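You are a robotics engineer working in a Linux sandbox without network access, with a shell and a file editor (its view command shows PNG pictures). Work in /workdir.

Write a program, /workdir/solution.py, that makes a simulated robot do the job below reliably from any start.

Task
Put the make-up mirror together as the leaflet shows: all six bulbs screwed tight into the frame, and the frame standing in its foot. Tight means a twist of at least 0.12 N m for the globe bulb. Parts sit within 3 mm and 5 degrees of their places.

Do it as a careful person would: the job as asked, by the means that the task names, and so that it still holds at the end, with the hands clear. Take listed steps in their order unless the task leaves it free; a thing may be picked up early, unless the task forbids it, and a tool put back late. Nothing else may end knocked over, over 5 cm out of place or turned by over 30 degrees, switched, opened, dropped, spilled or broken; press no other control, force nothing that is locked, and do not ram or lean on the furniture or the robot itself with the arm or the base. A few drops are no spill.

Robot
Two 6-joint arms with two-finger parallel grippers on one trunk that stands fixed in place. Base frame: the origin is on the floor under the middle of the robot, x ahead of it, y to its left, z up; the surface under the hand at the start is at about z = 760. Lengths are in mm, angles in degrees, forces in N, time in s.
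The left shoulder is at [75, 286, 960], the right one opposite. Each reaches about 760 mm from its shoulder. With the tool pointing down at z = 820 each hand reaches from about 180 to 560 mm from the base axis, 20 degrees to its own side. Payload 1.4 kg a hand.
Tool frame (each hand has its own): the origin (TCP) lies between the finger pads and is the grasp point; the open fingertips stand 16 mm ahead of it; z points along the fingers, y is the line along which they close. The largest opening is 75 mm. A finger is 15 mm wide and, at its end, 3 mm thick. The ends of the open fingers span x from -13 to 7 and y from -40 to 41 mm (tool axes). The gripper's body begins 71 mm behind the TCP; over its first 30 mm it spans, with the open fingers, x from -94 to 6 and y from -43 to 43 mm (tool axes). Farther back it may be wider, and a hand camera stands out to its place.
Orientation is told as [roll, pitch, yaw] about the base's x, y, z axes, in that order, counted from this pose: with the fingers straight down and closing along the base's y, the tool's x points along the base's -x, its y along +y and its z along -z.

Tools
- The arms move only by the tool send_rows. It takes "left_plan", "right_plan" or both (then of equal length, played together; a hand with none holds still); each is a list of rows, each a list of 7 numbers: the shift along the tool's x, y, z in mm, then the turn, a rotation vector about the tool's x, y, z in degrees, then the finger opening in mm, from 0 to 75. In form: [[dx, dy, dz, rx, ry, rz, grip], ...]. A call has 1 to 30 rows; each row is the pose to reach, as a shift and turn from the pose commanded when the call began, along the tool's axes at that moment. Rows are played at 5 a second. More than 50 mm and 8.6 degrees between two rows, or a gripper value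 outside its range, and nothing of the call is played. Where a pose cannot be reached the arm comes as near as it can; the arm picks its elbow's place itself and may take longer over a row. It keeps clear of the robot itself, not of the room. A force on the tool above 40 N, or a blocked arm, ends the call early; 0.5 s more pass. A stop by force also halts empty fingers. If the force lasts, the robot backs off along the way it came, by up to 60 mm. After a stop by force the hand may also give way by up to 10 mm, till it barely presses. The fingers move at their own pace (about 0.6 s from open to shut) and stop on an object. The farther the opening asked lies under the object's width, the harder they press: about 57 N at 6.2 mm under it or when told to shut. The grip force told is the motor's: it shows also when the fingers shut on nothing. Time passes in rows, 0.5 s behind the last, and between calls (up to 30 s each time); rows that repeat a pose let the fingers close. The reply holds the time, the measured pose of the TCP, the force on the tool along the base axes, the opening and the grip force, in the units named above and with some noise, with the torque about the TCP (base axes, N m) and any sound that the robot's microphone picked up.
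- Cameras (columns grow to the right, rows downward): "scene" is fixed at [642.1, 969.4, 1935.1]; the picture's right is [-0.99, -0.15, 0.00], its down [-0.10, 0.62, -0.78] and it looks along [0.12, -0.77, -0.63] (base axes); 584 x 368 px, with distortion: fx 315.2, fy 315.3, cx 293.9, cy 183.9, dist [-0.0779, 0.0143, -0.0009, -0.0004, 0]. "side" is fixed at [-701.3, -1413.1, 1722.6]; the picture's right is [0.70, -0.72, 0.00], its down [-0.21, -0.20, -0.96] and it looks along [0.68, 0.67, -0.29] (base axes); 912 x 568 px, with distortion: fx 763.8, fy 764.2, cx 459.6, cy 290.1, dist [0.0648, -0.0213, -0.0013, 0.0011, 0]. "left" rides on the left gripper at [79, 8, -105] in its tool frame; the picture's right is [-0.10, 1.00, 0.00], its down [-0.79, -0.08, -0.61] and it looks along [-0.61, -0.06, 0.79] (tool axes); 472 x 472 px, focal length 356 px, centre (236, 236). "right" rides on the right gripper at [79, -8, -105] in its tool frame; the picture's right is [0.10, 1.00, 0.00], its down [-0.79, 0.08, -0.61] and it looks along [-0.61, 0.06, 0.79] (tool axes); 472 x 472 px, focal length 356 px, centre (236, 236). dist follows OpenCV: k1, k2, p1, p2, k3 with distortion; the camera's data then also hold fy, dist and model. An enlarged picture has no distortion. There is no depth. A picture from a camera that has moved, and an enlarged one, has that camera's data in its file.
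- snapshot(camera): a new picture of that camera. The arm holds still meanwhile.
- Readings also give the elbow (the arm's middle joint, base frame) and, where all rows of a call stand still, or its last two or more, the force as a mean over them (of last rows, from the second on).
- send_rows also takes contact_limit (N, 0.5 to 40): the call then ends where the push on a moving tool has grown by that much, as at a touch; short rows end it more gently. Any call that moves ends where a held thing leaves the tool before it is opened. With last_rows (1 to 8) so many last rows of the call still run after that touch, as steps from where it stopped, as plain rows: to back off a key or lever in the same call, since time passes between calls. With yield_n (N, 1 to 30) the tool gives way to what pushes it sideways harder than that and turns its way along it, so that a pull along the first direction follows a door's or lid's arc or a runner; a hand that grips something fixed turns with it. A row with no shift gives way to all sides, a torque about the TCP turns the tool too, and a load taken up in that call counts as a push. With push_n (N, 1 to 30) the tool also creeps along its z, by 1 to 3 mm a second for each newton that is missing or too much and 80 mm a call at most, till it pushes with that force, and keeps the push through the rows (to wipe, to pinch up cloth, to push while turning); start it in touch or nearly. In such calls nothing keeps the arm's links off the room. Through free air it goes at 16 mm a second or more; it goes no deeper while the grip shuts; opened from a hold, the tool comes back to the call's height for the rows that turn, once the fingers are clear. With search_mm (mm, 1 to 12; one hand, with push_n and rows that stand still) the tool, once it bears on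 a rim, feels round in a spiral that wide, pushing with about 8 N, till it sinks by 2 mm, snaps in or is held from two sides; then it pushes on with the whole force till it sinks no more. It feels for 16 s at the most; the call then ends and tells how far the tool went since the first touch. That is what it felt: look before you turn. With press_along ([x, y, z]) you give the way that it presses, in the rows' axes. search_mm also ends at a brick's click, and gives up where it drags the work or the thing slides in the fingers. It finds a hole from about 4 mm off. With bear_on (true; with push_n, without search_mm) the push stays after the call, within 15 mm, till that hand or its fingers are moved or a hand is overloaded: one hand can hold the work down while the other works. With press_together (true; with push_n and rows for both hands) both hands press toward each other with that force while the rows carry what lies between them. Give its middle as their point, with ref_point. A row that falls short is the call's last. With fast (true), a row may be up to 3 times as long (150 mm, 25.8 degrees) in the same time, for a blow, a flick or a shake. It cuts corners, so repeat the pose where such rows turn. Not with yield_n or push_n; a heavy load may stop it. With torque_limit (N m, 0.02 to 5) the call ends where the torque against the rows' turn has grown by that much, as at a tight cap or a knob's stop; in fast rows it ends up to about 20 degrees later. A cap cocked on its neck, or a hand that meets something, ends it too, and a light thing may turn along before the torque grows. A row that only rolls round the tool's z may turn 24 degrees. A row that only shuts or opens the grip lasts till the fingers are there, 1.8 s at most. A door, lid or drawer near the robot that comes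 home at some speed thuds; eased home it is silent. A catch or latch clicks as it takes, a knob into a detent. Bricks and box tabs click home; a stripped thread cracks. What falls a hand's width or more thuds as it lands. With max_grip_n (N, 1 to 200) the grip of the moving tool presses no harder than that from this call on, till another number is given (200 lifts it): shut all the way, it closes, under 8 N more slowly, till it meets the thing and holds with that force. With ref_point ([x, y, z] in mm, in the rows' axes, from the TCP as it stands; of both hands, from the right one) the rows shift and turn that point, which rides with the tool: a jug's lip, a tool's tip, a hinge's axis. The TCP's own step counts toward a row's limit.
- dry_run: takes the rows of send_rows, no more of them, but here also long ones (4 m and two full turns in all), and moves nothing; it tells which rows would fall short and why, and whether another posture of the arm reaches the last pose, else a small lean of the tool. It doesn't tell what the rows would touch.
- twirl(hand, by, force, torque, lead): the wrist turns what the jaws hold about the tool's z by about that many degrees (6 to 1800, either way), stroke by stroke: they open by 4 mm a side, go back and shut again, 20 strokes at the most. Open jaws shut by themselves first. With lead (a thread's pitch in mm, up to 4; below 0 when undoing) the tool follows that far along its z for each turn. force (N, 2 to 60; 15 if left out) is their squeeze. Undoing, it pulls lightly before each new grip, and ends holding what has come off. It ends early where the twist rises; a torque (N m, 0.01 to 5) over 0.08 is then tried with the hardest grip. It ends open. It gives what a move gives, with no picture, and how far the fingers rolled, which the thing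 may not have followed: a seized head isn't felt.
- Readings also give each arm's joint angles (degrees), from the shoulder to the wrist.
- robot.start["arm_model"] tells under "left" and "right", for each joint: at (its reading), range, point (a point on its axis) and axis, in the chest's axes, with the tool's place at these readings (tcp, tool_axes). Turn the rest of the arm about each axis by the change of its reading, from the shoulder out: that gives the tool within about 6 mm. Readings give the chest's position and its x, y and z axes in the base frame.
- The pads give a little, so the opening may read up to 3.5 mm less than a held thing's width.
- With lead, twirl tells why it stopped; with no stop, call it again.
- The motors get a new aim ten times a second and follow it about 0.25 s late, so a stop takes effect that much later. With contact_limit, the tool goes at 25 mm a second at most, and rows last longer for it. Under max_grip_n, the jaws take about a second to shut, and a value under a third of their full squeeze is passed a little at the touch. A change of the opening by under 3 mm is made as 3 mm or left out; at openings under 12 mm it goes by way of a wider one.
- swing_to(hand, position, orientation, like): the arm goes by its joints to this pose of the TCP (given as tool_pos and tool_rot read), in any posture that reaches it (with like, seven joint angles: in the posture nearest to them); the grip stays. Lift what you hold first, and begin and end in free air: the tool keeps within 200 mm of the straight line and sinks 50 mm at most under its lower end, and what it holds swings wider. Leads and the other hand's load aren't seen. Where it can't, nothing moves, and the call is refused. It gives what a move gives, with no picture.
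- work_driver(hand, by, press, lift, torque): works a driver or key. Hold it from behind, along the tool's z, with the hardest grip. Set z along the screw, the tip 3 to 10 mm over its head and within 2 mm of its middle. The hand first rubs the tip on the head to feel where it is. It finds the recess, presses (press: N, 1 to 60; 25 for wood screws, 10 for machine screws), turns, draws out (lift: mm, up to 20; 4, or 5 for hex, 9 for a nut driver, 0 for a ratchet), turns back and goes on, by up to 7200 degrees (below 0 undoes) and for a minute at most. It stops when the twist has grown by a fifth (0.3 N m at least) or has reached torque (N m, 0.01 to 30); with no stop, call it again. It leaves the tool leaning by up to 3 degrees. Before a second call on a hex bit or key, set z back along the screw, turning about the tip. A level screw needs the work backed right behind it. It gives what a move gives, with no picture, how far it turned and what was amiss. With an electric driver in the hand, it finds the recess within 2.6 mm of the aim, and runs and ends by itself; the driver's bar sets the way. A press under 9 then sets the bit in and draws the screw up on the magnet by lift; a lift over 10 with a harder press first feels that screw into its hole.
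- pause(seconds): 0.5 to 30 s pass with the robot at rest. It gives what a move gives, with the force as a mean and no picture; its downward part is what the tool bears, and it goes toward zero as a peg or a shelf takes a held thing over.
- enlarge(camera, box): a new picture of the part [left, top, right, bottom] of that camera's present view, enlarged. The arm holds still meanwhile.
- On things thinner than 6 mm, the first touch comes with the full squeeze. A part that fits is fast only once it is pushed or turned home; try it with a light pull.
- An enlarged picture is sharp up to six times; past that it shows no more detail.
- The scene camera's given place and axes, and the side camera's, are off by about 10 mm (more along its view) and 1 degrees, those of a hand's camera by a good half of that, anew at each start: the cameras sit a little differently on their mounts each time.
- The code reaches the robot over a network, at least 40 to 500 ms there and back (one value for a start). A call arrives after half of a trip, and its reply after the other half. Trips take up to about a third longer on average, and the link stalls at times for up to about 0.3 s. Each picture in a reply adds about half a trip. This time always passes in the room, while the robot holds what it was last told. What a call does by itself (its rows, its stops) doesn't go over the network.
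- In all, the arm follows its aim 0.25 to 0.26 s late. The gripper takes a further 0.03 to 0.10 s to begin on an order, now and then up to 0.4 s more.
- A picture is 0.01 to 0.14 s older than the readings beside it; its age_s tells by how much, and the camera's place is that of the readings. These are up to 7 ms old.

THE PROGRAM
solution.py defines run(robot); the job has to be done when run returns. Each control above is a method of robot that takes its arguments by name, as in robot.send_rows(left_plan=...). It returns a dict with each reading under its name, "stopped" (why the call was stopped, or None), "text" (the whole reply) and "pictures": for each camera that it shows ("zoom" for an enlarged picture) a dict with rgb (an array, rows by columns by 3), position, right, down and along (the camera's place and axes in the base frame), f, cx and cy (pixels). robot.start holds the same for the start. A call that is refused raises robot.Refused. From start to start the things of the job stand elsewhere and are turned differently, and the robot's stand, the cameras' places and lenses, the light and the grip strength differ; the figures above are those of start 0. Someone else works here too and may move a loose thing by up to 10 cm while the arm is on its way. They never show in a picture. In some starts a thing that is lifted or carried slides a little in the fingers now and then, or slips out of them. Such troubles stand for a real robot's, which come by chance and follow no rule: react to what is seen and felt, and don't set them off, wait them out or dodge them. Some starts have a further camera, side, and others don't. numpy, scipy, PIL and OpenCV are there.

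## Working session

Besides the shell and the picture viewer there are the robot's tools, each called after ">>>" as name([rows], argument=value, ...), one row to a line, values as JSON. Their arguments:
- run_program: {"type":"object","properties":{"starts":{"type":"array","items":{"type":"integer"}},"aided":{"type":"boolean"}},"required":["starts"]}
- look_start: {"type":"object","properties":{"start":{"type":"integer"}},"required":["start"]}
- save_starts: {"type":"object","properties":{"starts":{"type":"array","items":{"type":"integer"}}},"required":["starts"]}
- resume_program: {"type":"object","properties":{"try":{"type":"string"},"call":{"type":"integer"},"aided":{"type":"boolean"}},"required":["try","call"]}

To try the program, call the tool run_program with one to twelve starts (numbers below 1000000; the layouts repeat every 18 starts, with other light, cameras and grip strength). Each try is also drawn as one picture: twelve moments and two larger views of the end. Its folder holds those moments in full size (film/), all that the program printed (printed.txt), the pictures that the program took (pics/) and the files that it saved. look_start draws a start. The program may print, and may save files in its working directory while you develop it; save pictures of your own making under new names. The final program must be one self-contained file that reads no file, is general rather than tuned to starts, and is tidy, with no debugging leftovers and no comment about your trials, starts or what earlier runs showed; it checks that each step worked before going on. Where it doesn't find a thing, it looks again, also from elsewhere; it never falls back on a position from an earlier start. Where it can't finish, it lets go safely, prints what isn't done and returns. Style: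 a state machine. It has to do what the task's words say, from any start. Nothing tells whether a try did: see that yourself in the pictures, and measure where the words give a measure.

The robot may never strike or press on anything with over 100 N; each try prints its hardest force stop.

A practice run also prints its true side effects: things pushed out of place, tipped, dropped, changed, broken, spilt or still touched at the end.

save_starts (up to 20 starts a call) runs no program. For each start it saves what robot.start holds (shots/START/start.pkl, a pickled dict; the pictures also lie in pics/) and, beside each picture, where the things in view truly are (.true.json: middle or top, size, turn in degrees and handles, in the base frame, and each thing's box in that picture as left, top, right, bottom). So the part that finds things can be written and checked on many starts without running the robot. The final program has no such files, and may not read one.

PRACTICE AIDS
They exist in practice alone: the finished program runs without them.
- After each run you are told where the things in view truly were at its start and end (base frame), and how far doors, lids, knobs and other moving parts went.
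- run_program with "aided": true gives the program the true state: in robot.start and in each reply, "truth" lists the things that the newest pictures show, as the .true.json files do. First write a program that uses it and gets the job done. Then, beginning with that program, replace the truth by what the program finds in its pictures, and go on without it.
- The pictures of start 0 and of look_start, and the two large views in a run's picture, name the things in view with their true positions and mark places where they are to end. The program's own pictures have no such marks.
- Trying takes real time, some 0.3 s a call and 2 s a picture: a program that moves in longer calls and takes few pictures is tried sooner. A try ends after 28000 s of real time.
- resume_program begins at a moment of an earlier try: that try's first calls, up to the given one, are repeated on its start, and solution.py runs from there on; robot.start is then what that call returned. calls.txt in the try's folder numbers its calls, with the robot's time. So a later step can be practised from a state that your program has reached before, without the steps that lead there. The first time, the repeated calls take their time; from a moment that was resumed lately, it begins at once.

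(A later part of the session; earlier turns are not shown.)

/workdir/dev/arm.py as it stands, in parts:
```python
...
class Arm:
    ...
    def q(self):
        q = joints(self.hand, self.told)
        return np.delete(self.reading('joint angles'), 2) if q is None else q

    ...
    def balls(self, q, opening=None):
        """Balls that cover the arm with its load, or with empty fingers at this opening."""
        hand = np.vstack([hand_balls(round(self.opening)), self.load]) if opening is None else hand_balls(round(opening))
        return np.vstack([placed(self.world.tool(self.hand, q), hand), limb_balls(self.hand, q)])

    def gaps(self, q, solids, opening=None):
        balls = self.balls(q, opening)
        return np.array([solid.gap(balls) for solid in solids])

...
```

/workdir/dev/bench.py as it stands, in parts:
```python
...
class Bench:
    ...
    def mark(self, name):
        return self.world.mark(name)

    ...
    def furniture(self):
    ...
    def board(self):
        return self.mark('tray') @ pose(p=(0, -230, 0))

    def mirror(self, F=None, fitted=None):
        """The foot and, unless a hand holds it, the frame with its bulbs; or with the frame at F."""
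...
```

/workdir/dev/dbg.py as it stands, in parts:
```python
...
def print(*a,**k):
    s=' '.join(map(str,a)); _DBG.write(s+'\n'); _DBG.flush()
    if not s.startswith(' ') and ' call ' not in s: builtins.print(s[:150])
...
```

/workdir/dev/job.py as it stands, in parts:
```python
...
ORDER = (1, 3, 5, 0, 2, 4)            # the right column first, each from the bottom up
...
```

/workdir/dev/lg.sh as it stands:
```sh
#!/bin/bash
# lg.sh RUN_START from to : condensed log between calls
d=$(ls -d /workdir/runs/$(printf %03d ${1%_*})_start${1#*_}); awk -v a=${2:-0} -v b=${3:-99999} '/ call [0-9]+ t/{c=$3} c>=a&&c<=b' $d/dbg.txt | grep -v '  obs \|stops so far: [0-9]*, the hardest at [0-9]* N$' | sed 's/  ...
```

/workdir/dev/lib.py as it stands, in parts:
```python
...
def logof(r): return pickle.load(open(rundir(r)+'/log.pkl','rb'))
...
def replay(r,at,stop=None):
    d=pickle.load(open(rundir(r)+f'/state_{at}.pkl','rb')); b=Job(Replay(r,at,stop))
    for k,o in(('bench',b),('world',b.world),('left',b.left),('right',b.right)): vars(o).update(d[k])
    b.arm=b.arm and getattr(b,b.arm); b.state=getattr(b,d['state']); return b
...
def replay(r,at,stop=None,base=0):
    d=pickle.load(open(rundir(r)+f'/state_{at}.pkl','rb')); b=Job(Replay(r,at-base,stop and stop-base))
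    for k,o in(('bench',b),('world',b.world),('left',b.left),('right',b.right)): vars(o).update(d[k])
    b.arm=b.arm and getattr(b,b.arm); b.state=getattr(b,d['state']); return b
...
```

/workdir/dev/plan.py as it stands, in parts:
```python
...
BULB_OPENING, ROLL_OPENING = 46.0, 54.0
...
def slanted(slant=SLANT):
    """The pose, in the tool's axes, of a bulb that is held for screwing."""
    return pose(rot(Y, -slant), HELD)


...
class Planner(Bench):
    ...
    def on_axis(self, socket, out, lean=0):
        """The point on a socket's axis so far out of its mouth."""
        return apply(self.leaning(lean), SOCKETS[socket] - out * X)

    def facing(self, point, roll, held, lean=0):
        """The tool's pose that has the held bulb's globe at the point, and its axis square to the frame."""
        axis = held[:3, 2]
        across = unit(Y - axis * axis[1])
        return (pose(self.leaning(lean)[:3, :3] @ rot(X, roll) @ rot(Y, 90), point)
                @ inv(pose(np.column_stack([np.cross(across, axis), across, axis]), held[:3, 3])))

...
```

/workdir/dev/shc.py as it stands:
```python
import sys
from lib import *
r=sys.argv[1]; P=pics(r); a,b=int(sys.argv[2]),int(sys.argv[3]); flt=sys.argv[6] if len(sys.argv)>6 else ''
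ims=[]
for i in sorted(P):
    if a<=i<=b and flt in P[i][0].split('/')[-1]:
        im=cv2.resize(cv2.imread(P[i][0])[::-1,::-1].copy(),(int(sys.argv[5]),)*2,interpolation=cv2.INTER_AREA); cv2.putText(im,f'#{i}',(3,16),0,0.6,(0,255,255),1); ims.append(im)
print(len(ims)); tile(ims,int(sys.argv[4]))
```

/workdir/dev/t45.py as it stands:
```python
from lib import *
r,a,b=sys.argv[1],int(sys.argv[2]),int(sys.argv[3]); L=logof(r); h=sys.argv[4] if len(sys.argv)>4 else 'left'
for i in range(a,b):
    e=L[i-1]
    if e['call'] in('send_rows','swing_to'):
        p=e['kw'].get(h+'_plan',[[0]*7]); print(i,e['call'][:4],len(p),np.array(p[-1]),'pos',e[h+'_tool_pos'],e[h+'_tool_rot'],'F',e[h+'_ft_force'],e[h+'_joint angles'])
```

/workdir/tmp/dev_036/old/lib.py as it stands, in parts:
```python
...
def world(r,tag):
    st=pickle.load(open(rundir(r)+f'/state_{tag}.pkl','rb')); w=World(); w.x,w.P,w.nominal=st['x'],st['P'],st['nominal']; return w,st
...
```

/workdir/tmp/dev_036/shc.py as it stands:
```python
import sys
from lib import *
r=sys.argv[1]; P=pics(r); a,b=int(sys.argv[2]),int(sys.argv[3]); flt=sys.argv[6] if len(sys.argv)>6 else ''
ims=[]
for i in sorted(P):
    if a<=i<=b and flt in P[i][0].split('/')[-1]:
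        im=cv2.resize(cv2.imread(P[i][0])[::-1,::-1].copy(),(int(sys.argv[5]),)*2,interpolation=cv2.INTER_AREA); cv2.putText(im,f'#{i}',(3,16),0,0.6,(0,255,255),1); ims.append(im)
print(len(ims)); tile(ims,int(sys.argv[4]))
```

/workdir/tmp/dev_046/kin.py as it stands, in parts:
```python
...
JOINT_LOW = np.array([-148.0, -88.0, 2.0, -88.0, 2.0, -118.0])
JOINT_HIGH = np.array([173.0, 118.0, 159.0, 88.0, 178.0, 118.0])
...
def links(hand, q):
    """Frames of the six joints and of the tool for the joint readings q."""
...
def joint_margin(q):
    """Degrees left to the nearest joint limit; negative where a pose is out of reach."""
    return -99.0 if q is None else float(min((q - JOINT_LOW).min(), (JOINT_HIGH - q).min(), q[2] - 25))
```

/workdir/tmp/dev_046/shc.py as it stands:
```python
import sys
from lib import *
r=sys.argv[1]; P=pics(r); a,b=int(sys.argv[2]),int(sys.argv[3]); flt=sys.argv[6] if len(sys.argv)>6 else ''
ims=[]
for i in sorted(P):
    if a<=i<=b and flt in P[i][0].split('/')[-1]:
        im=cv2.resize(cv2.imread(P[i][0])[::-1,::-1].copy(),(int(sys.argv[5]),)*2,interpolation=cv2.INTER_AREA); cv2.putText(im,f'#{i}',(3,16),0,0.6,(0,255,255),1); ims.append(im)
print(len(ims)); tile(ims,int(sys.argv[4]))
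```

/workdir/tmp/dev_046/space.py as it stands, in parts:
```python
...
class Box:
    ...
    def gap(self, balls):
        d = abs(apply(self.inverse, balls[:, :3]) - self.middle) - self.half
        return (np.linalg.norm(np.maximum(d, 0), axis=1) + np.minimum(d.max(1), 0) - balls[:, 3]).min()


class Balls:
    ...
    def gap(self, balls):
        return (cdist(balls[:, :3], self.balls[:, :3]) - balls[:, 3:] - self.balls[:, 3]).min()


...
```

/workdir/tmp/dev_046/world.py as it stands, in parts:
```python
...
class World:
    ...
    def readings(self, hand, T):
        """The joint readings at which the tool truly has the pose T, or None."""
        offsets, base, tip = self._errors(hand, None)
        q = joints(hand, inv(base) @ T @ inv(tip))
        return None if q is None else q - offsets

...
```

```bash
cd /workdir/dev; ./lg.sh 51_35 0 520 150 | grep -v "tongue\|frame [0-9]" | head -60; cat kin.py
```

```text
survey call 0 t 0.0 cpu 0
  #48 scan (-37,353,17 -48/-20) (92,185,14 -56/-18) (-31,20,15 90/0) (-89,38,15 -91/0) (-38,-35,16 95/1) (-111,-44,17 66/0)
move_bulb call 48 t 106.4 cpu 35
  #52 left again (92,185,14 -56/-18) (93,186,14 -56/-18)
  #61 picked [-1.98 -0.15  6.43] meant [-2.  0.  7.] open 33.1 z [ 0.  0. -1.] axis [ 0.9  -0.32  0.31]
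  #73 left again (35,295,33 -40/-16) (36,295,32 -40/-15)
  #73 put (35,295,33 -40/-16) tilt 1
move_bulb call 73 t 167.0 cpu 50
  #77 left again (-89,38,15 -91/0) (-87,38,12 -88/-1)
  #87 picked [-1.2  -0.11  7.89] meant [-2.  0. 11.] open 31.9 z [ 0.  0. -1.] axis [-1.    0.03  0.02]
  #100 left again (35,230,33 -10/-16) (36,231,32 -11/-16)
  #100 put (35,230,33 -10/-16) tilt 14
move_bulb call 100 t 230.3 cpu 66
  #104 left again (-111,-44,17 66/0) (-111,-44,16 65/0)
  #114 picked [-4.05 -0.37  8.17] meant [-2.  0.  7.] open 32.1 z [ 0.  0. -1.] axis [-1.    0.09  0.01]
  #126 left again (35,165,33 5/-16) (35,165,32 3/-16)
  #126 put (35,165,33 5/-16) tilt 15
move_bulb call 126 t 291.7 cpu 82
  #130 left again (-38,-35,16 95/1) (-38,-36,15 95/1)
  #139 picked [-2.72 -0.15  6.73] meant [-2.  0.  7.] open 32.3 z [ 0.  0. -1.] axis [ 1.   -0.09 -0.01]
  #151 left again (-35,295,33 -55/-16) (-34,294,34 -56/-19)
  #151 put (-35,295,33 -55/-16) tilt 16
move_bulb call 151 t 360.0 cpu 102
  #155 left again (-32,20,15 90/0) (-32,20,15 92/13)
  #165 picked [-4.34 -0.48  8.08] meant [-2.  0.  7.] open 32.0 z [-0.    0.26 -0.97] axis [ 1.   -0.03  0.04]
  #179 left again (-35,230,33 -70/-16) (-34,229,31 -79/-11)
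  #179 put (-35,230,33 -70/-16) tilt 13
take_frame call 179 t 432.8 cpu 115
stand_frame call 200 t 474.8 cpu 118
  #237 standing [ 0.01 -0.3   0.19 -1.37  0.86  0.39]
move_bulb call 237 t 532.7 cpu 124
  #241 left again (33,157,32 3/-16) (35,164,32 4/-14)
  #251 picked [-2.95 -0.01  9.93] meant [-2.  0. 11.] open 32.8 z [ 0.25  0.07 -0.97] axis [-0.85 -0.18  0.49]
  #263 left again (35,165,33 -10/-16) (36,166,32 -10/-16)
  #263 put (35,165,33 -10/-16) tilt 13
fetch call 263 t 588.1 cpu 133
  #267 left again (-37,346,17 -48/-20) (-34,353,16 -47/-19)
  #275 picked [-3.41 -0.12  7.38] meant [-3. -0.  7.] open 32.0 z [ 0.46 -0.5  -0.73] axis [-0.47 -0.    0.88]
fetch: the left hand has no room to turn the bulb
recover call 275 t 614.6 cpu 136
  #291 left again (-85,85,17 -85/-16) (-85,87,16 -86/-18)
  #291 put (-85,85,17 -85/-16) tilt 45
survey call 291 t 644.8 cpu 141
  #298 standing [-0.2  -0.13  0.09 -0.72  0.76  0.38]
  #336 scan (36,292,32 -39/-14) (-36,227,32 -76/-15) (-35,294,32 -56/-15) (34,231,32 -12/-15) (37,167,31 -11/-15) (-82,87,12 -85/-19)
move_bulb call 336 t 751.5 cpu 173
  #340 left again (-82,87,12 -85/-19) (-84,88,15 -86/-18)
  #348 picked [-0.55 -0.11  5.23] meant [-2.  0.  7.] open 32.3 z [ 0.  0. -1.] axis [-0.95  0.07  0.31]
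  # 349 send_rows  the left forearm leant on something, up to 9 N
  # 351 send_rows  the left forearm leant on something, up to 22 N
  # 352 send_rows  the left forearm leant on something, up to 28 N
  # 353 send_rows STOP the left forearm leant on something, up to 34 N | hardest press of base, trunk or arm so far: 34 N | stopped in row 5 (left han
move_bulb: stopped in row 5 (left hand): the arm was blocked (forearm on something outside); the commanded pose is now the measured one
recover call 353 t 793.7 cpu 180
  # 354 swing_to  the left forearm leant on something, up to 6 N | hardest press of base, trunk or arm so far: 34 N
  # 355 send_rows  hardest press of base, trunk or arm so far: 34 N
  # 356 send_rows  hardest press of base, trunk or arm so far: 34 N
  # 357 swing_to  hardest press of base, trunk or arm so far: 34 N
  # 358 send_rows  the left forearm leant on something, up to 5 N | hardest press of base, trunk or arm so far: 34 N
  # 360 send_rows  the left forearm leant on something, up to 12 N | hardest press of base, trunk or arm so far: 34 N
import heapq
from copy import copy
from functools import cached_property, lru_cache
from itertools import cycle, product

import cv2
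import numpy as np
from scipy.ndimage import map_coordinates
from scipy.spatial.distance import cdist
from scipy.spatial.transform import Rotation

X, Y, Z = np.eye(3)
DOWN = np.diag([-1.0, 1.0, -1.0])           # tool axes (columns) with the fingers straight down
SHOULDER = {'left': np.array([60.0, 300.0, 960.0]), 'right': np.array([60.0, -300.0, 960.0])}
JOINT_LOW = np.array([-148.0, -88.0, 2.0, -88.0, 2.0, -118.0])
JOINT_HIGH = np.array([173.0, 118.0, 159.0, 88.0, 178.0, 118.0])
JOINT_WEIGHT = np.array([1.0, 1.0, 0.8, 0.5, 0.4, 0.3])   # how far each joint swings the hand


def unit(v):
    v = np.asarray(v, float)
    return v / np.linalg.norm(v)


def rot(axis, degrees):
    return from_rotvec(unit(axis) * degrees)


def heading(azimuth, elevation):
    a, e = np.radians([azimuth, elevation])
    return np.array([np.cos(a) * np.cos(e), np.sin(a) * np.cos(e), np.sin(e)])


def bearing(v):
    """The azimuth and elevation of a direction."""
    return np.degrees([np.arctan2(v[1], v[0]), np.arctan2(v[2], np.hypot(v[0], v[1]))])


def tilted(azimuth, tilt):
    """The tool's axes with the fingers raised from straight down by tilt, toward the azimuth."""
    return rot(Z, azimuth) @ rot(Y, -tilt) @ DOWN


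def rotvec(R):
    return np.degrees(Rotation.from_matrix(R).as_rotvec())


def from_rotvec(v):
    return cv2.Rodrigues(np.radians(np.asarray(v, float)))[0]


def pose(R=None, p=None):
    T = np.eye(4)
    if R is not None:
        T[:3, :3] = R
    if p is not None:
        T[:3, 3] = p
    return T


def inv(T):
    return pose(T[:3, :3].T, -T[:3, :3].T @ T[:3, 3])


def nudge(x):
    """The pose for a small turn (degrees) and shift (mm), given as six numbers."""
    return pose(from_rotvec(x[:3]), x[3:])


def difference(A, B):
    """The turn and shift, in the outer axes, that take the pose B to A."""
    return np.concatenate([rotvec(A[:3, :3] @ B[:3, :3].T), A[:3, 3] - B[:3, 3]])


def moved(T, x):
    """The pose T turned about its own origin and shifted, in the outer axes."""
    return pose(from_rotvec(x[:3]) @ T[:3, :3], T[:3, 3] + x[3:])


def between(A, B, step, turn):
    """Poses on the straight way from A to B, no farther apart than step (mm) and turn (degrees)."""
    d = difference(B, A)
    n = int(max(np.linalg.norm(d[3:]) / step, np.linalg.norm(d[:3]) / turn)) + 1
    return [moved(A, d * k / n) for k in range(1, n + 1)]


def apply(T, p):
    return np.asarray(p, float) @ T[:3, :3].T + T[:3, 3]


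def shifted(T, v):
    return pose(T[:3, :3], T[:3, 3] + v)


def mirror_signs(hand):
    return np.array([-1, 1, 1, 1, -1, -1.0]) if hand == 'left' else np.ones(6)


def links(hand, q):
    """Frames of the six joints and of the tool for the joint readings q."""
    a = (np.asarray(q, float) - [0, 0, 90, 0, 90, 0]) * mirror_signs(hand)
    T, frames = pose(p=SHOULDER[hand]), []
    offsets = [(0, 0, 0), (20, 0, 0), (0, 0, 264), (245, 0, 60), (74, 0, 0), (0, 0, 0)]
    for offset, axis, angle in zip(offsets, (Z, Y, Y, Y, -Z, X), a):
        T = T @ pose(rot(axis, angle), offset)
        frames.append(T)
    frames.append(T @ pose(np.column_stack([-Z, Y, X]), (166.3, 0, -44)))
    return frames


def joints(hand, T):
    """Joint readings that give the tool pose T, or None where it is out of reach."""
    R = T[:3, :3]
    wrist = apply(T, (-44, 0, -166.3)) - SHOULDER[hand]
    yaw = np.arctan2(wrist[1], wrist[0])
    flat = rot(Z, -np.degrees(yaw))
    z = flat @ R[:, 2]
    pitch = np.arctan2(-z[2], z[0])
    if pitch < -np.pi / 2:
        pitch += 2 * np.pi
    side = -np.arcsin(np.clip(z[1], -1, 1))
    r = np.hypot(wrist[0], wrist[1]) - 20 - 74 * np.cos(pitch)
    h = wrist[2] + 74 * np.sin(pitch)
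    reach, fore = np.hypot(r, h), np.hypot(245, 60)
    c = (reach ** 2 - 264 ** 2 - fore ** 2) / (2 * 264 * fore)
    if abs(c) > 1:
        return None
    bend = np.arccos(c)
    q2 = np.arctan2(r, h) - np.arctan2(fore * np.sin(bend), 264 + fore * np.cos(bend))
    q3 = bend - np.arctan2(245, 60)
    x = (rot(Y, np.degrees(pitch)) @ rot(-Z, np.degrees(side))).T @ flat @ R[:, 0]
    roll = np.arctan2(x[1], -x[2])
    return np.degrees([yaw, q2, q3, pitch - q2 - q3, side, roll]) * mirror_signs(hand) + [0, 0, 90, 0, 90, 0]


def joint_margin(q):
    """Degrees left to the nearest joint limit; negative where a pose is out of reach."""
    return -99.0 if q is None else float(min((q - JOINT_LOW).min(), (JOINT_HIGH - q).min(), q[2] - 25))
```

View /workdir/runs/051_start35/film.png

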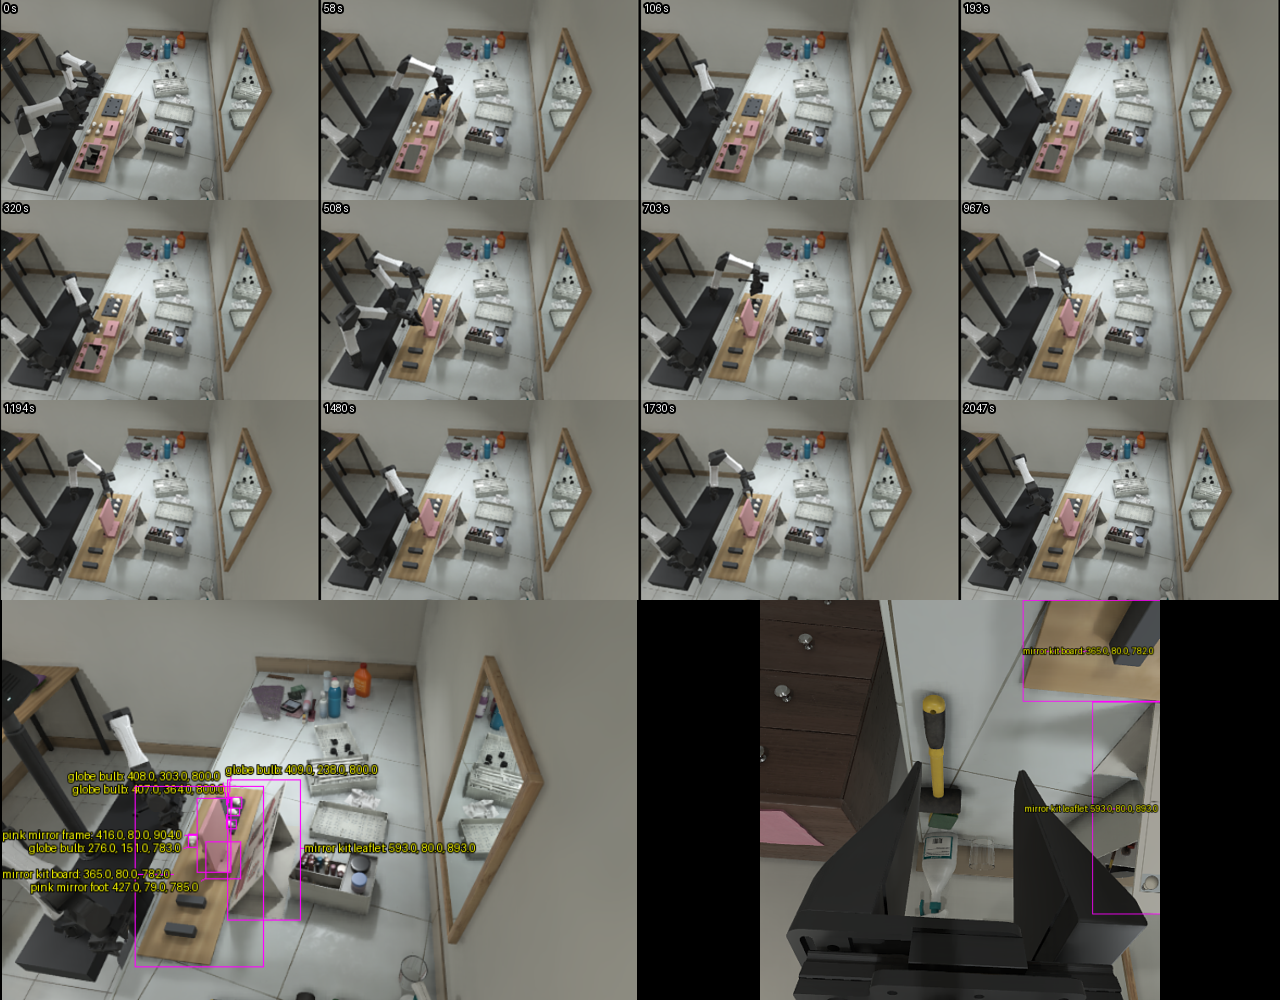

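```bash
cd /workdir/dev && python3 t45.py 51_35 346 362 | cut -c1-220; grep -c leant ../runs/0[45]*/dbg.txt | grep -v ":0"; grep leant ../runs/051_start35/dbg.txt | cut -c1-70 | awk '{printf "%s:%s ", $2,$(NF-1)} END {print ""}' | cut -c1-600; cat > t47.py <<'E'
from lib import *
j=replay('51_35',263); j.loose=[]
print(j.mark('frame')[:3,3],j.board[:3,3])
for socket in ORDER:
  for slant in (28,36):
    held=slanted(slant); solids=j.furniture()+j.mirror(); s=''
    for roll in range(-85,61,5):
        c='.'
        for out in (18,45):
            T=j.facing(j.on_axis(socket,out),roll,held); q=j.world.readings('left',T)
            if q is None: c='U'
            elif joint_margin(q)<=5: c=str(np.argmin(np.minimum(q-JOINT_LOW,JOINT_HIGH-q))+1) if q[2]>30 else 'E'
            elif q[4]>156: c='w'
            elif q[2]<36: c='e'
            else:
                g=j.left.gaps(q,solids,ROLL_OPENING)
                if g.min()<2: c='ABCDEFGHIJKL'[g.argmin()].lower() if 0 else 'BSTbrltfFGC'[g.argmin()]
        s+=c
    print(socket,slant,s)
E
python3 t47.py
```

```text
346 send 1 [0. 0. 0. 0. 0. 0. 0.] pos [281.4, 154.4, 792.8] [2.0, 0.1, -91.4] F [-0.6, 0.7, 1.4] [41.5, 18.7, 0.0, 129.6, 30.2, 91.4, -49.9]
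347 send 7 [ -2.02   4.54 -58.76  -1.22  -0.06   0.21   0.  ] pos [279.8, 156.2, 845.3] [2.0, 0.3, -91.5] F [0.2, 0.2, -1.9] [41.5, 10.7, 0.0, 125.2, 42.8, 91.6, -50.0]
349 send 9 [ 86.63  44.68   8.03   0.92   0.32 -16.04   0.  ] pos [344.4, 232.7, 859.2] [5.4, -2.4, -75.8] F [-2.4, -1.4, 4.3] [21.1, 10.5, 0.0, 121.4, 42.2, 91.2, -54.7]
351 send 11 [  8.91 -15.31  39.7    3.22   1.73  -0.21   0.  ] pos [365.6, 225.4, 844.4] [9.9, -6.0, -76.0] F [-7.2, 1.9, 14.5] [20.7, 12.1, 0.0, 123.6, 32.7, 90.8, -54.8]
352 send 5 [ 15.71 -24.74  12.99   5.74   4.11   0.09   0.  ] pos [362.8, 225.9, 841.3] [9.2, -5.9, -76.0] F [-10.8, 4.1, 20.1] [20.6, 12.4, 0.0, 124.0, 32.6, 90.5, -54.9]
353 send 5 [ 13.41 -19.96  11.52   4.72   3.91   0.1    0.  ] pos [372.0, 223.5, 848.4] [11.4, -7.2, -76.4] F [-1.5, 1.4, 3.5] [20.5, 11.4, 0.0, 123.7, 31.5, 90.5, -55.2]
354 swin 1 [0 0 0 0 0 0 0] pos [372.4, 224.0, 848.9] [11.5, -7.2, -76.3] F [-1.6, 1.0, 0.5] [20.4, 11.3, 0.0, 123.7, 31.5, 90.6, -55.2]
355 send 8 [ 45.91  -3.42 -14.65   0.34   0.28   0.14   0.  ] pos [357.7, 267.8, 854.6] [11.4, -6.7, -76.3] F [2.8, -1.6, -1.5] [13.3, 5.6, 0.0, 129.0, 32.3, 89.3, -62.3]
356 send 1 [0 0 0 0 0 0 0] pos [357.7, 267.9, 854.6] [11.3, -6.7, -76.3] F [3.5, -2.2, -1.6] [13.3, 5.6, 0.0, 129.0, 32.3, 89.3, -62.3]
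357 swin 1 [0 0 0 0 0 0 0] pos [357.6, 267.9, 854.6] [11.3, -6.7, -76.3] F [3.6, -1.0, -0.8] [13.3, 5.6, 0.0, 129.0, 32.4, 89.3, -62.3]
358 send 5 [-23.43 -33.67   8.03   9.11   6.69  -0.19   0.  ] pos [334.4, 241.6, 848.2] [3.3, -1.7, -75.0] F [-2.6, 5.0, 1.9] [19.7, 11.3, 0.0, 123.4, 41.7, 90.5, -55.3]
360 send 9 [-2.47 -8.59 32.47  1.2   1.01  0.84  0.  ] pos [335.2, 233.3, 819.6] [2.9, -0.9, -75.1] F [1.4, 5.4, 3.6] [21.4, 16.3, 0.0, 124.9, 36.0, 91.0, -53.7]
361 send 5 [ 2.07 -1.13 -1.18  0.13 -0.4   0.68  0.  ] pos [334.1, 234.4, 818.6] [2.8, -1.0, -75.3] F [3.1, 1.7, 1.9] [21.2, 16.2, 0.0, 125.3, 35.7, 90.8, -54.1]
../runs/051_start35/dbg.txt:12
349:9 351:22 352:28 353:34 354:| 358:| 360:| 361:| 362:| 363:| 364:| 365:| 
[428.7   87.88 926.12] [367.88  81.44 770.09]
1 28 44444333BBBBBBBBBBBBBBBBwwwwww
1 36 4444333BBBBBBBBBBBBBBBBBBBwwww
3 28 443333..................wwwwww
3 36 433333....................www4
5 28 333.....................wwwwww
5 36 333.......................w444
0 28 4444443333333333333BBBBBBBwwww
0 36 4444433333333333BBBBBBBBBBBwww
2 28 443333333333333...........wwww
2 36 433333333333...............www
4 28 333333333.................wwww
4 36 3333333....................www
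```

```bash
cd /workdir/dev && cat > t48.py <<'E'
from lib import *
j=replay('51_35',336); L=logof('51_35'); a=j.left
for i in (347,349,351,352,353,355,358,360,361):
    j.link.now.update(L[i-1]); q=a.q; B=a.balls(q); sol=j.mirror(); 
    g=[min(s.gap(B[k:k+1]) for s in sol) for k in range(len(B))]; k=int(np.argmin(g))
    print(i,'gaps',a.gaps(q,j.furniture()+sol).round(),'ball',k,len(B),B[k],'wrist',[T[:3,3].round() for T in links('left',q)[2:6]])
E
python3 t48.py; python3 shc.py 51_35 347 362 4 450; grep -n "hardest press" ../runs/051_start35/dbg.txt | sed -n '1p;$p' | cut -c1-330; grep leant ../runs/051_start35/dbg.txt | cut -c1-75
```

```text
347 gaps [ 54.  88.  62.  53. 178. 193.  54.  86.  77.  80.  58.] ball 65 78 [322.53 159.5  927.5   19.  ] wrist [array([ 112.,  254., 1219.]), array([ 272.,  113., 1085.]), array([ 273.,  111., 1011.]), array([ 273.,  111., 1011.])]
349 gaps [115.  88.  75.  66. 247. 127.  48.  88.   1.  55.   4.] ball 57 78 [398.03 180.07 949.32  19.  ] wrist [array([ 124.,  275., 1220.]), array([ 331.,  196., 1100.]), array([ 338.,  193., 1026.]), array([ 338.,  193., 1026.])]
351 gaps [120.  88.  59.  50. 237. 112.  32.  70. -12.  47.  -6.] ball 57 78 [410.69 177.51 941.37  19.  ] wrist [array([ 130.,  273., 1218.]), array([ 330.,  198., 1084.]), array([ 344.,  193., 1012.]), array([ 344.,  193., 1012.])]
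352 gaps [117.  88.  56.  47. 237. 113.  29.  70. -10.  47.  -8.] ball 57 78 [409.03 178.04 937.9   19.  ] wrist [array([ 132.,  273., 1218.]), array([ 330.,  198., 1082.]), array([ 344.,  193., 1009.]), array([ 344.,  193., 1009.])]
353 gaps [125.  88.  62.  53. 239. 111.  35.  69. -15.  47.  -3.] ball 57 78 [413.79 176.95 947.39  19.  ] wrist [array([ 128.,  275., 1219.]), array([ 329.,  199., 1088.]), array([ 346.,  193., 1016.]), array([ 346.,  193., 1016.])]
355 gaps [115.  86.  68.  59. 279. 127.  41. 109.  26.  91.  37.] ball 57 78 [398.16 218.97 953.5   19.  ] wrist [array([ 104.,  290., 1223.]), array([ 315.,  240., 1094.]), array([ 332.,  236., 1022.]), array([ 332.,  236., 1022.])]
358 gaps [103.  88.  65.  56. 250. 128.  38.  89.   9.  62.   7.] ball 57 78 [392.13 189.13 936.38  19.  ] wrist [array([ 127.,  276., 1219.]), array([ 331.,  203., 1089.]), array([ 335.,  201., 1015.]), array([ 335.,  201., 1015.])]
360 gaps [ 92.  90.  37.  28. 229. 118.  10.  64.   5.  53.   4.] ball 57 78 [394.22 180.23 906.53  19.  ] wrist [array([ 148.,  266., 1213.]), array([ 334.,  192., 1060.]), array([338., 191., 986.]), array([338., 191., 986.])]
361 gaps [ 91.  89.  36.  27. 230. 119.   9.  64.   6.  54.   6.] ball 57 78 [392.95 181.25 905.64  19.  ] wrist [array([ 147.,  266., 1214.]), array([ 333.,  194., 1059.]), array([337., 193., 985.]), array([337., 193., 985.])]
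3
66:  # 353 send_rows STOP the left forearm leant on something, up to 34 N | hardest press of base, trunk or arm so far: 34 N | stopped in row 5 (left hand): the arm was blocked (forearm on something outside); the commanded pose is now the measured one
517:  # 933 swing_to  hardest press of base, trunk or arm so far: 34 N
  # 349 send_rows  the left forearm leant on something, up to 9 N
  # 351 send_rows  the left forearm leant on something, up to 22 N
  # 352 send_rows  the left forearm leant on something, up to 28 N
  # 353 send_rows STOP the left forearm leant on something, up to 34 N | ha
  # 354 swing_to  the left forearm leant on something, up to 6 N | hardest 
  # 358 send_rows  the left forearm leant on something, up to 5 N | hardest
  # 360 send_rows  the left forearm leant on something, up to 12 N | hardes
  # 361 send_rows  the left forearm leant on something, up to 5 N | hardest
  # 362 send_rows  the left forearm leant on something, up to 6 N | hardest
  # 363 send_rows  the left forearm leant on something, up to 7 N | hardest
  # 364 send_rows  the left forearm leant on something, up to 6 N | hardest
  # 365 swing_to  the left forearm leant on something, up to 5 N | hardest 
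```

View /workdir/tmp/a.png

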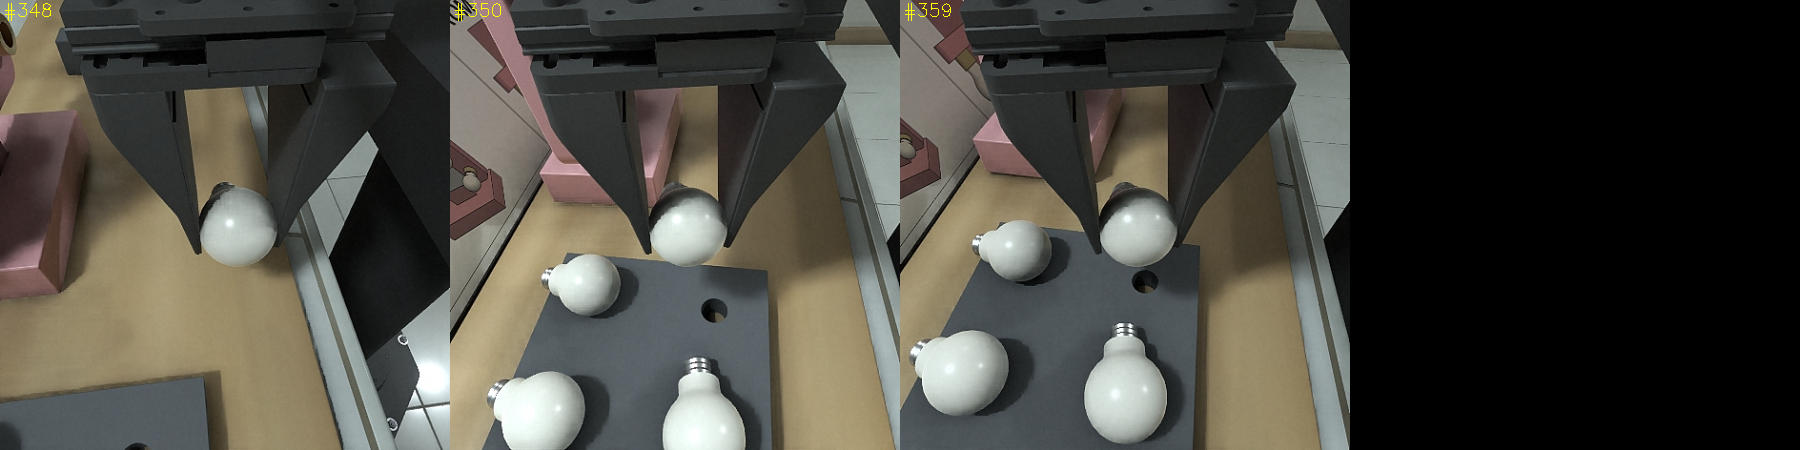

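View /workdir/runs/051_start35/film/06_703s.png

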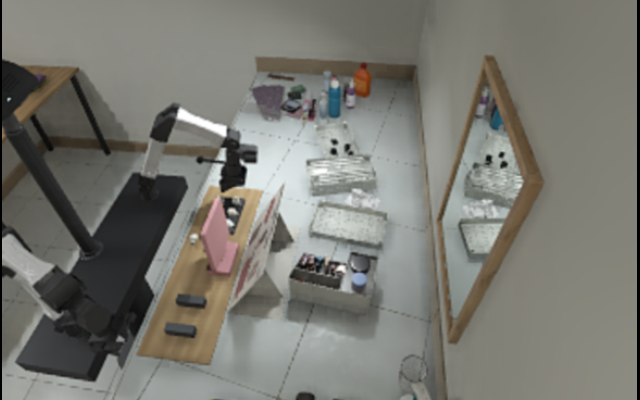

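```bash
cd /workdir/dev; wc -l *.py | tail -80; cat mk.sh; cat kin.py
```

```text
    19 e20.py
    18 e21.py
    17 e22.py
    40 e3.py
    28 e4.py
    19 e5.py
    20 e6.py
    12 e7.py
    27 e8.py
    21 e9.py
     4 ed.py
    77 fing.py
     5 im.py
   633 job.py
   138 kin.py
    78 lib.py
    34 mock.py
    14 p.py
   139 plan.py
    17 r1.py
     8 shc.py
    12 sheet.py
    72 space.py
     2 st.py
     9 t1.py
    16 t10.py
    22 t11.py
    12 t12.py
     6 t13.py
    10 t14.py
    15 t15.py
    20 t16.py
    12 t17.py
    36 t18.py
    14 t19.py
    37 t2.py
     6 t20.py
    25 t21.py
    31 t22.py
    23 t23.py
    20 t24.py
    22 t25.py
    24 t27.py
     8 t28.py
    32 t29.py
    19 t3.py
     9 t30.py
    17 t31.py
     8 t32.py
    12 t33.py
    15 t34.py
     9 t35.py
    16 t36.py
     7 t37.py
    16 t38.py
    44 t39.py
    14 t4.py
     9 t40.py
    15 t41.py
     9 t42.py
    19 t43.py
    11 t44.py
     6 t45.py
    12 t46.py
    19 t47.py
     6 t48.py
     6 t5.py
     6 t6.py
    18 t7.py
    11 t8.py
    10 t9.py
    34 t_kin.py
    26 t_vis.py
   315 vis.py
    51 vis0.py
    73 world.py
    85 xl.py
    69 xlib.py
    45 xlib2.py
  4136 total
#!/bin/bash
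cd /workdir/dev; cat kin.py vis.py bulb.py space.py world.py arm.py bench.py plan.py job.py "$@" > ../solution.py; python3 -m py_compile ../solution.py
import heapq
from copy import copy
from functools import cached_property, lru_cache
from itertools import cycle, product

import cv2
import numpy as np
from scipy.ndimage import map_coordinates
from scipy.spatial.distance import cdist
from scipy.spatial.transform import Rotation

X, Y, Z = np.eye(3)
DOWN = np.diag([-1.0, 1.0, -1.0])           # tool axes (columns) with the fingers straight down
SHOULDER = {'left': np.array([60.0, 300.0, 960.0]), 'right': np.array([60.0, -300.0, 960.0])}
JOINT_LOW = np.array([-148.0, -88.0, 2.0, -88.0, 2.0, -118.0])
JOINT_HIGH = np.array([173.0, 118.0, 159.0, 88.0, 178.0, 118.0])
JOINT_WEIGHT = np.array([1.0, 1.0, 0.8, 0.5, 0.4, 0.3])   # how far each joint swings the hand


def unit(v):
    v = np.asarray(v, float)
    return v / np.linalg.norm(v)


def rot(axis, degrees):
    return from_rotvec(unit(axis) * degrees)


def heading(azimuth, elevation):
    a, e = np.radians([azimuth, elevation])
    return np.array([np.cos(a) * np.cos(e), np.sin(a) * np.cos(e), np.sin(e)])


def bearing(v):
    """The azimuth and elevation of a direction."""
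    return np.degrees([np.arctan2(v[1], v[0]), np.arctan2(v[2], np.hypot(v[0], v[1]))])


def tilted(azimuth, tilt):
    """The tool's axes with the fingers raised from straight down by tilt, toward the azimuth."""
    return rot(Z, azimuth) @ rot(Y, -tilt) @ DOWN


def rotvec(R):
    return np.degrees(Rotation.from_matrix(R).as_rotvec())


def from_rotvec(v):
    return cv2.Rodrigues(np.radians(np.asarray(v, float)))[0]


def pose(R=None, p=None):
    T = np.eye(4)
    if R is not None:
        T[:3, :3] = R
    if p is not None:
        T[:3, 3] = p
    return T


def inv(T):
    return pose(T[:3, :3].T, -T[:3, :3].T @ T[:3, 3])


def nudge(x):
    """The pose for a small turn (degrees) and shift (mm), given as six numbers."""
    return pose(from_rotvec(x[:3]), x[3:])


def difference(A, B):
    """The turn and shift, in the outer axes, that take the pose B to A."""
    return np.concatenate([rotvec(A[:3, :3] @ B[:3, :3].T), A[:3, 3] - B[:3, 3]])


def moved(T, x):
    """The pose T turned about its own origin and shifted, in the outer axes."""
    return pose(from_rotvec(x[:3]) @ T[:3, :3], T[:3, 3] + x[3:])


def between(A, B, step, turn):
    """Poses on the straight way from A to B, no farther apart than step (mm) and turn (degrees)."""
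    d = difference(B, A)
    n = int(max(np.linalg.norm(d[3:]) / step, np.linalg.norm(d[:3]) / turn)) + 1
    return [moved(A, d * k / n) for k in range(1, n + 1)]


def apply(T, p):
    return np.asarray(p, float) @ T[:3, :3].T + T[:3, 3]


def shifted(T, v):
    return pose(T[:3, :3], T[:3, 3] + v)


def mirror_signs(hand):
    return np.array([-1, 1, 1, 1, -1, -1.0]) if hand == 'left' else np.ones(6)


def links(hand, q):
    """Frames of the six joints and of the tool for the joint readings q."""
    a = (np.asarray(q, float) - [0, 0, 90, 0, 90, 0]) * mirror_signs(hand)
    T, frames = pose(p=SHOULDER[hand]), []
    offsets = [(0, 0, 0), (20, 0, 0), (0, 0, 264), (245, 0, 60), (74, 0, 0), (0, 0, 0)]
    for offset, axis, angle in zip(offsets, (Z, Y, Y, Y, -Z, X), a):
        T = T @ pose(rot(axis, angle), offset)
        frames.append(T)
    frames.append(T @ pose(np.column_stack([-Z, Y, X]), (166.3, 0, -44)))
    return frames


def joints(hand, T):
    """Joint readings that give the tool pose T, or None where it is out of reach."""
    R = T[:3, :3]
    wrist = apply(T, (-44, 0, -166.3)) - SHOULDER[hand]
    yaw = np.arctan2(wrist[1], wrist[0])
    flat = rot(Z, -np.degrees(yaw))
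    z = flat @ R[:, 2]
    pitch = np.arctan2(-z[2], z[0])
    if pitch < -np.pi / 2:
        pitch += 2 * np.pi
    side = -np.arcsin(np.clip(z[1], -1, 1))
    r = np.hypot(wrist[0], wrist[1]) - 20 - 74 * np.cos(pitch)
    h = wrist[2] + 74 * np.sin(pitch)
    reach, fore = np.hypot(r, h), np.hypot(245, 60)
    c = (reach ** 2 - 264 ** 2 - fore ** 2) / (2 * 264 * fore)
    if abs(c) > 1:
        return None
    bend = np.arccos(c)
    q2 = np.arctan2(r, h) - np.arctan2(fore * np.sin(bend), 264 + fore * np.cos(bend))
    q3 = bend - np.arctan2(245, 60)
    x = (rot(Y, np.degrees(pitch)) @ rot(-Z, np.degrees(side))).T @ flat @ R[:, 0]
    roll = np.arctan2(x[1], -x[2])
    return np.degrees([yaw, q2, q3, pitch - q2 - q3, side, roll]) * mirror_signs(hand) + [0, 0, 90, 0, 90, 0]


def joint_margin(q):
    """Degrees left to the nearest joint limit; negative where a pose is out of reach."""
    return -99.0 if q is None else float(min((q - JOINT_LOW).min(), (JOINT_HIGH - q).min(), q[2] - 25))
```

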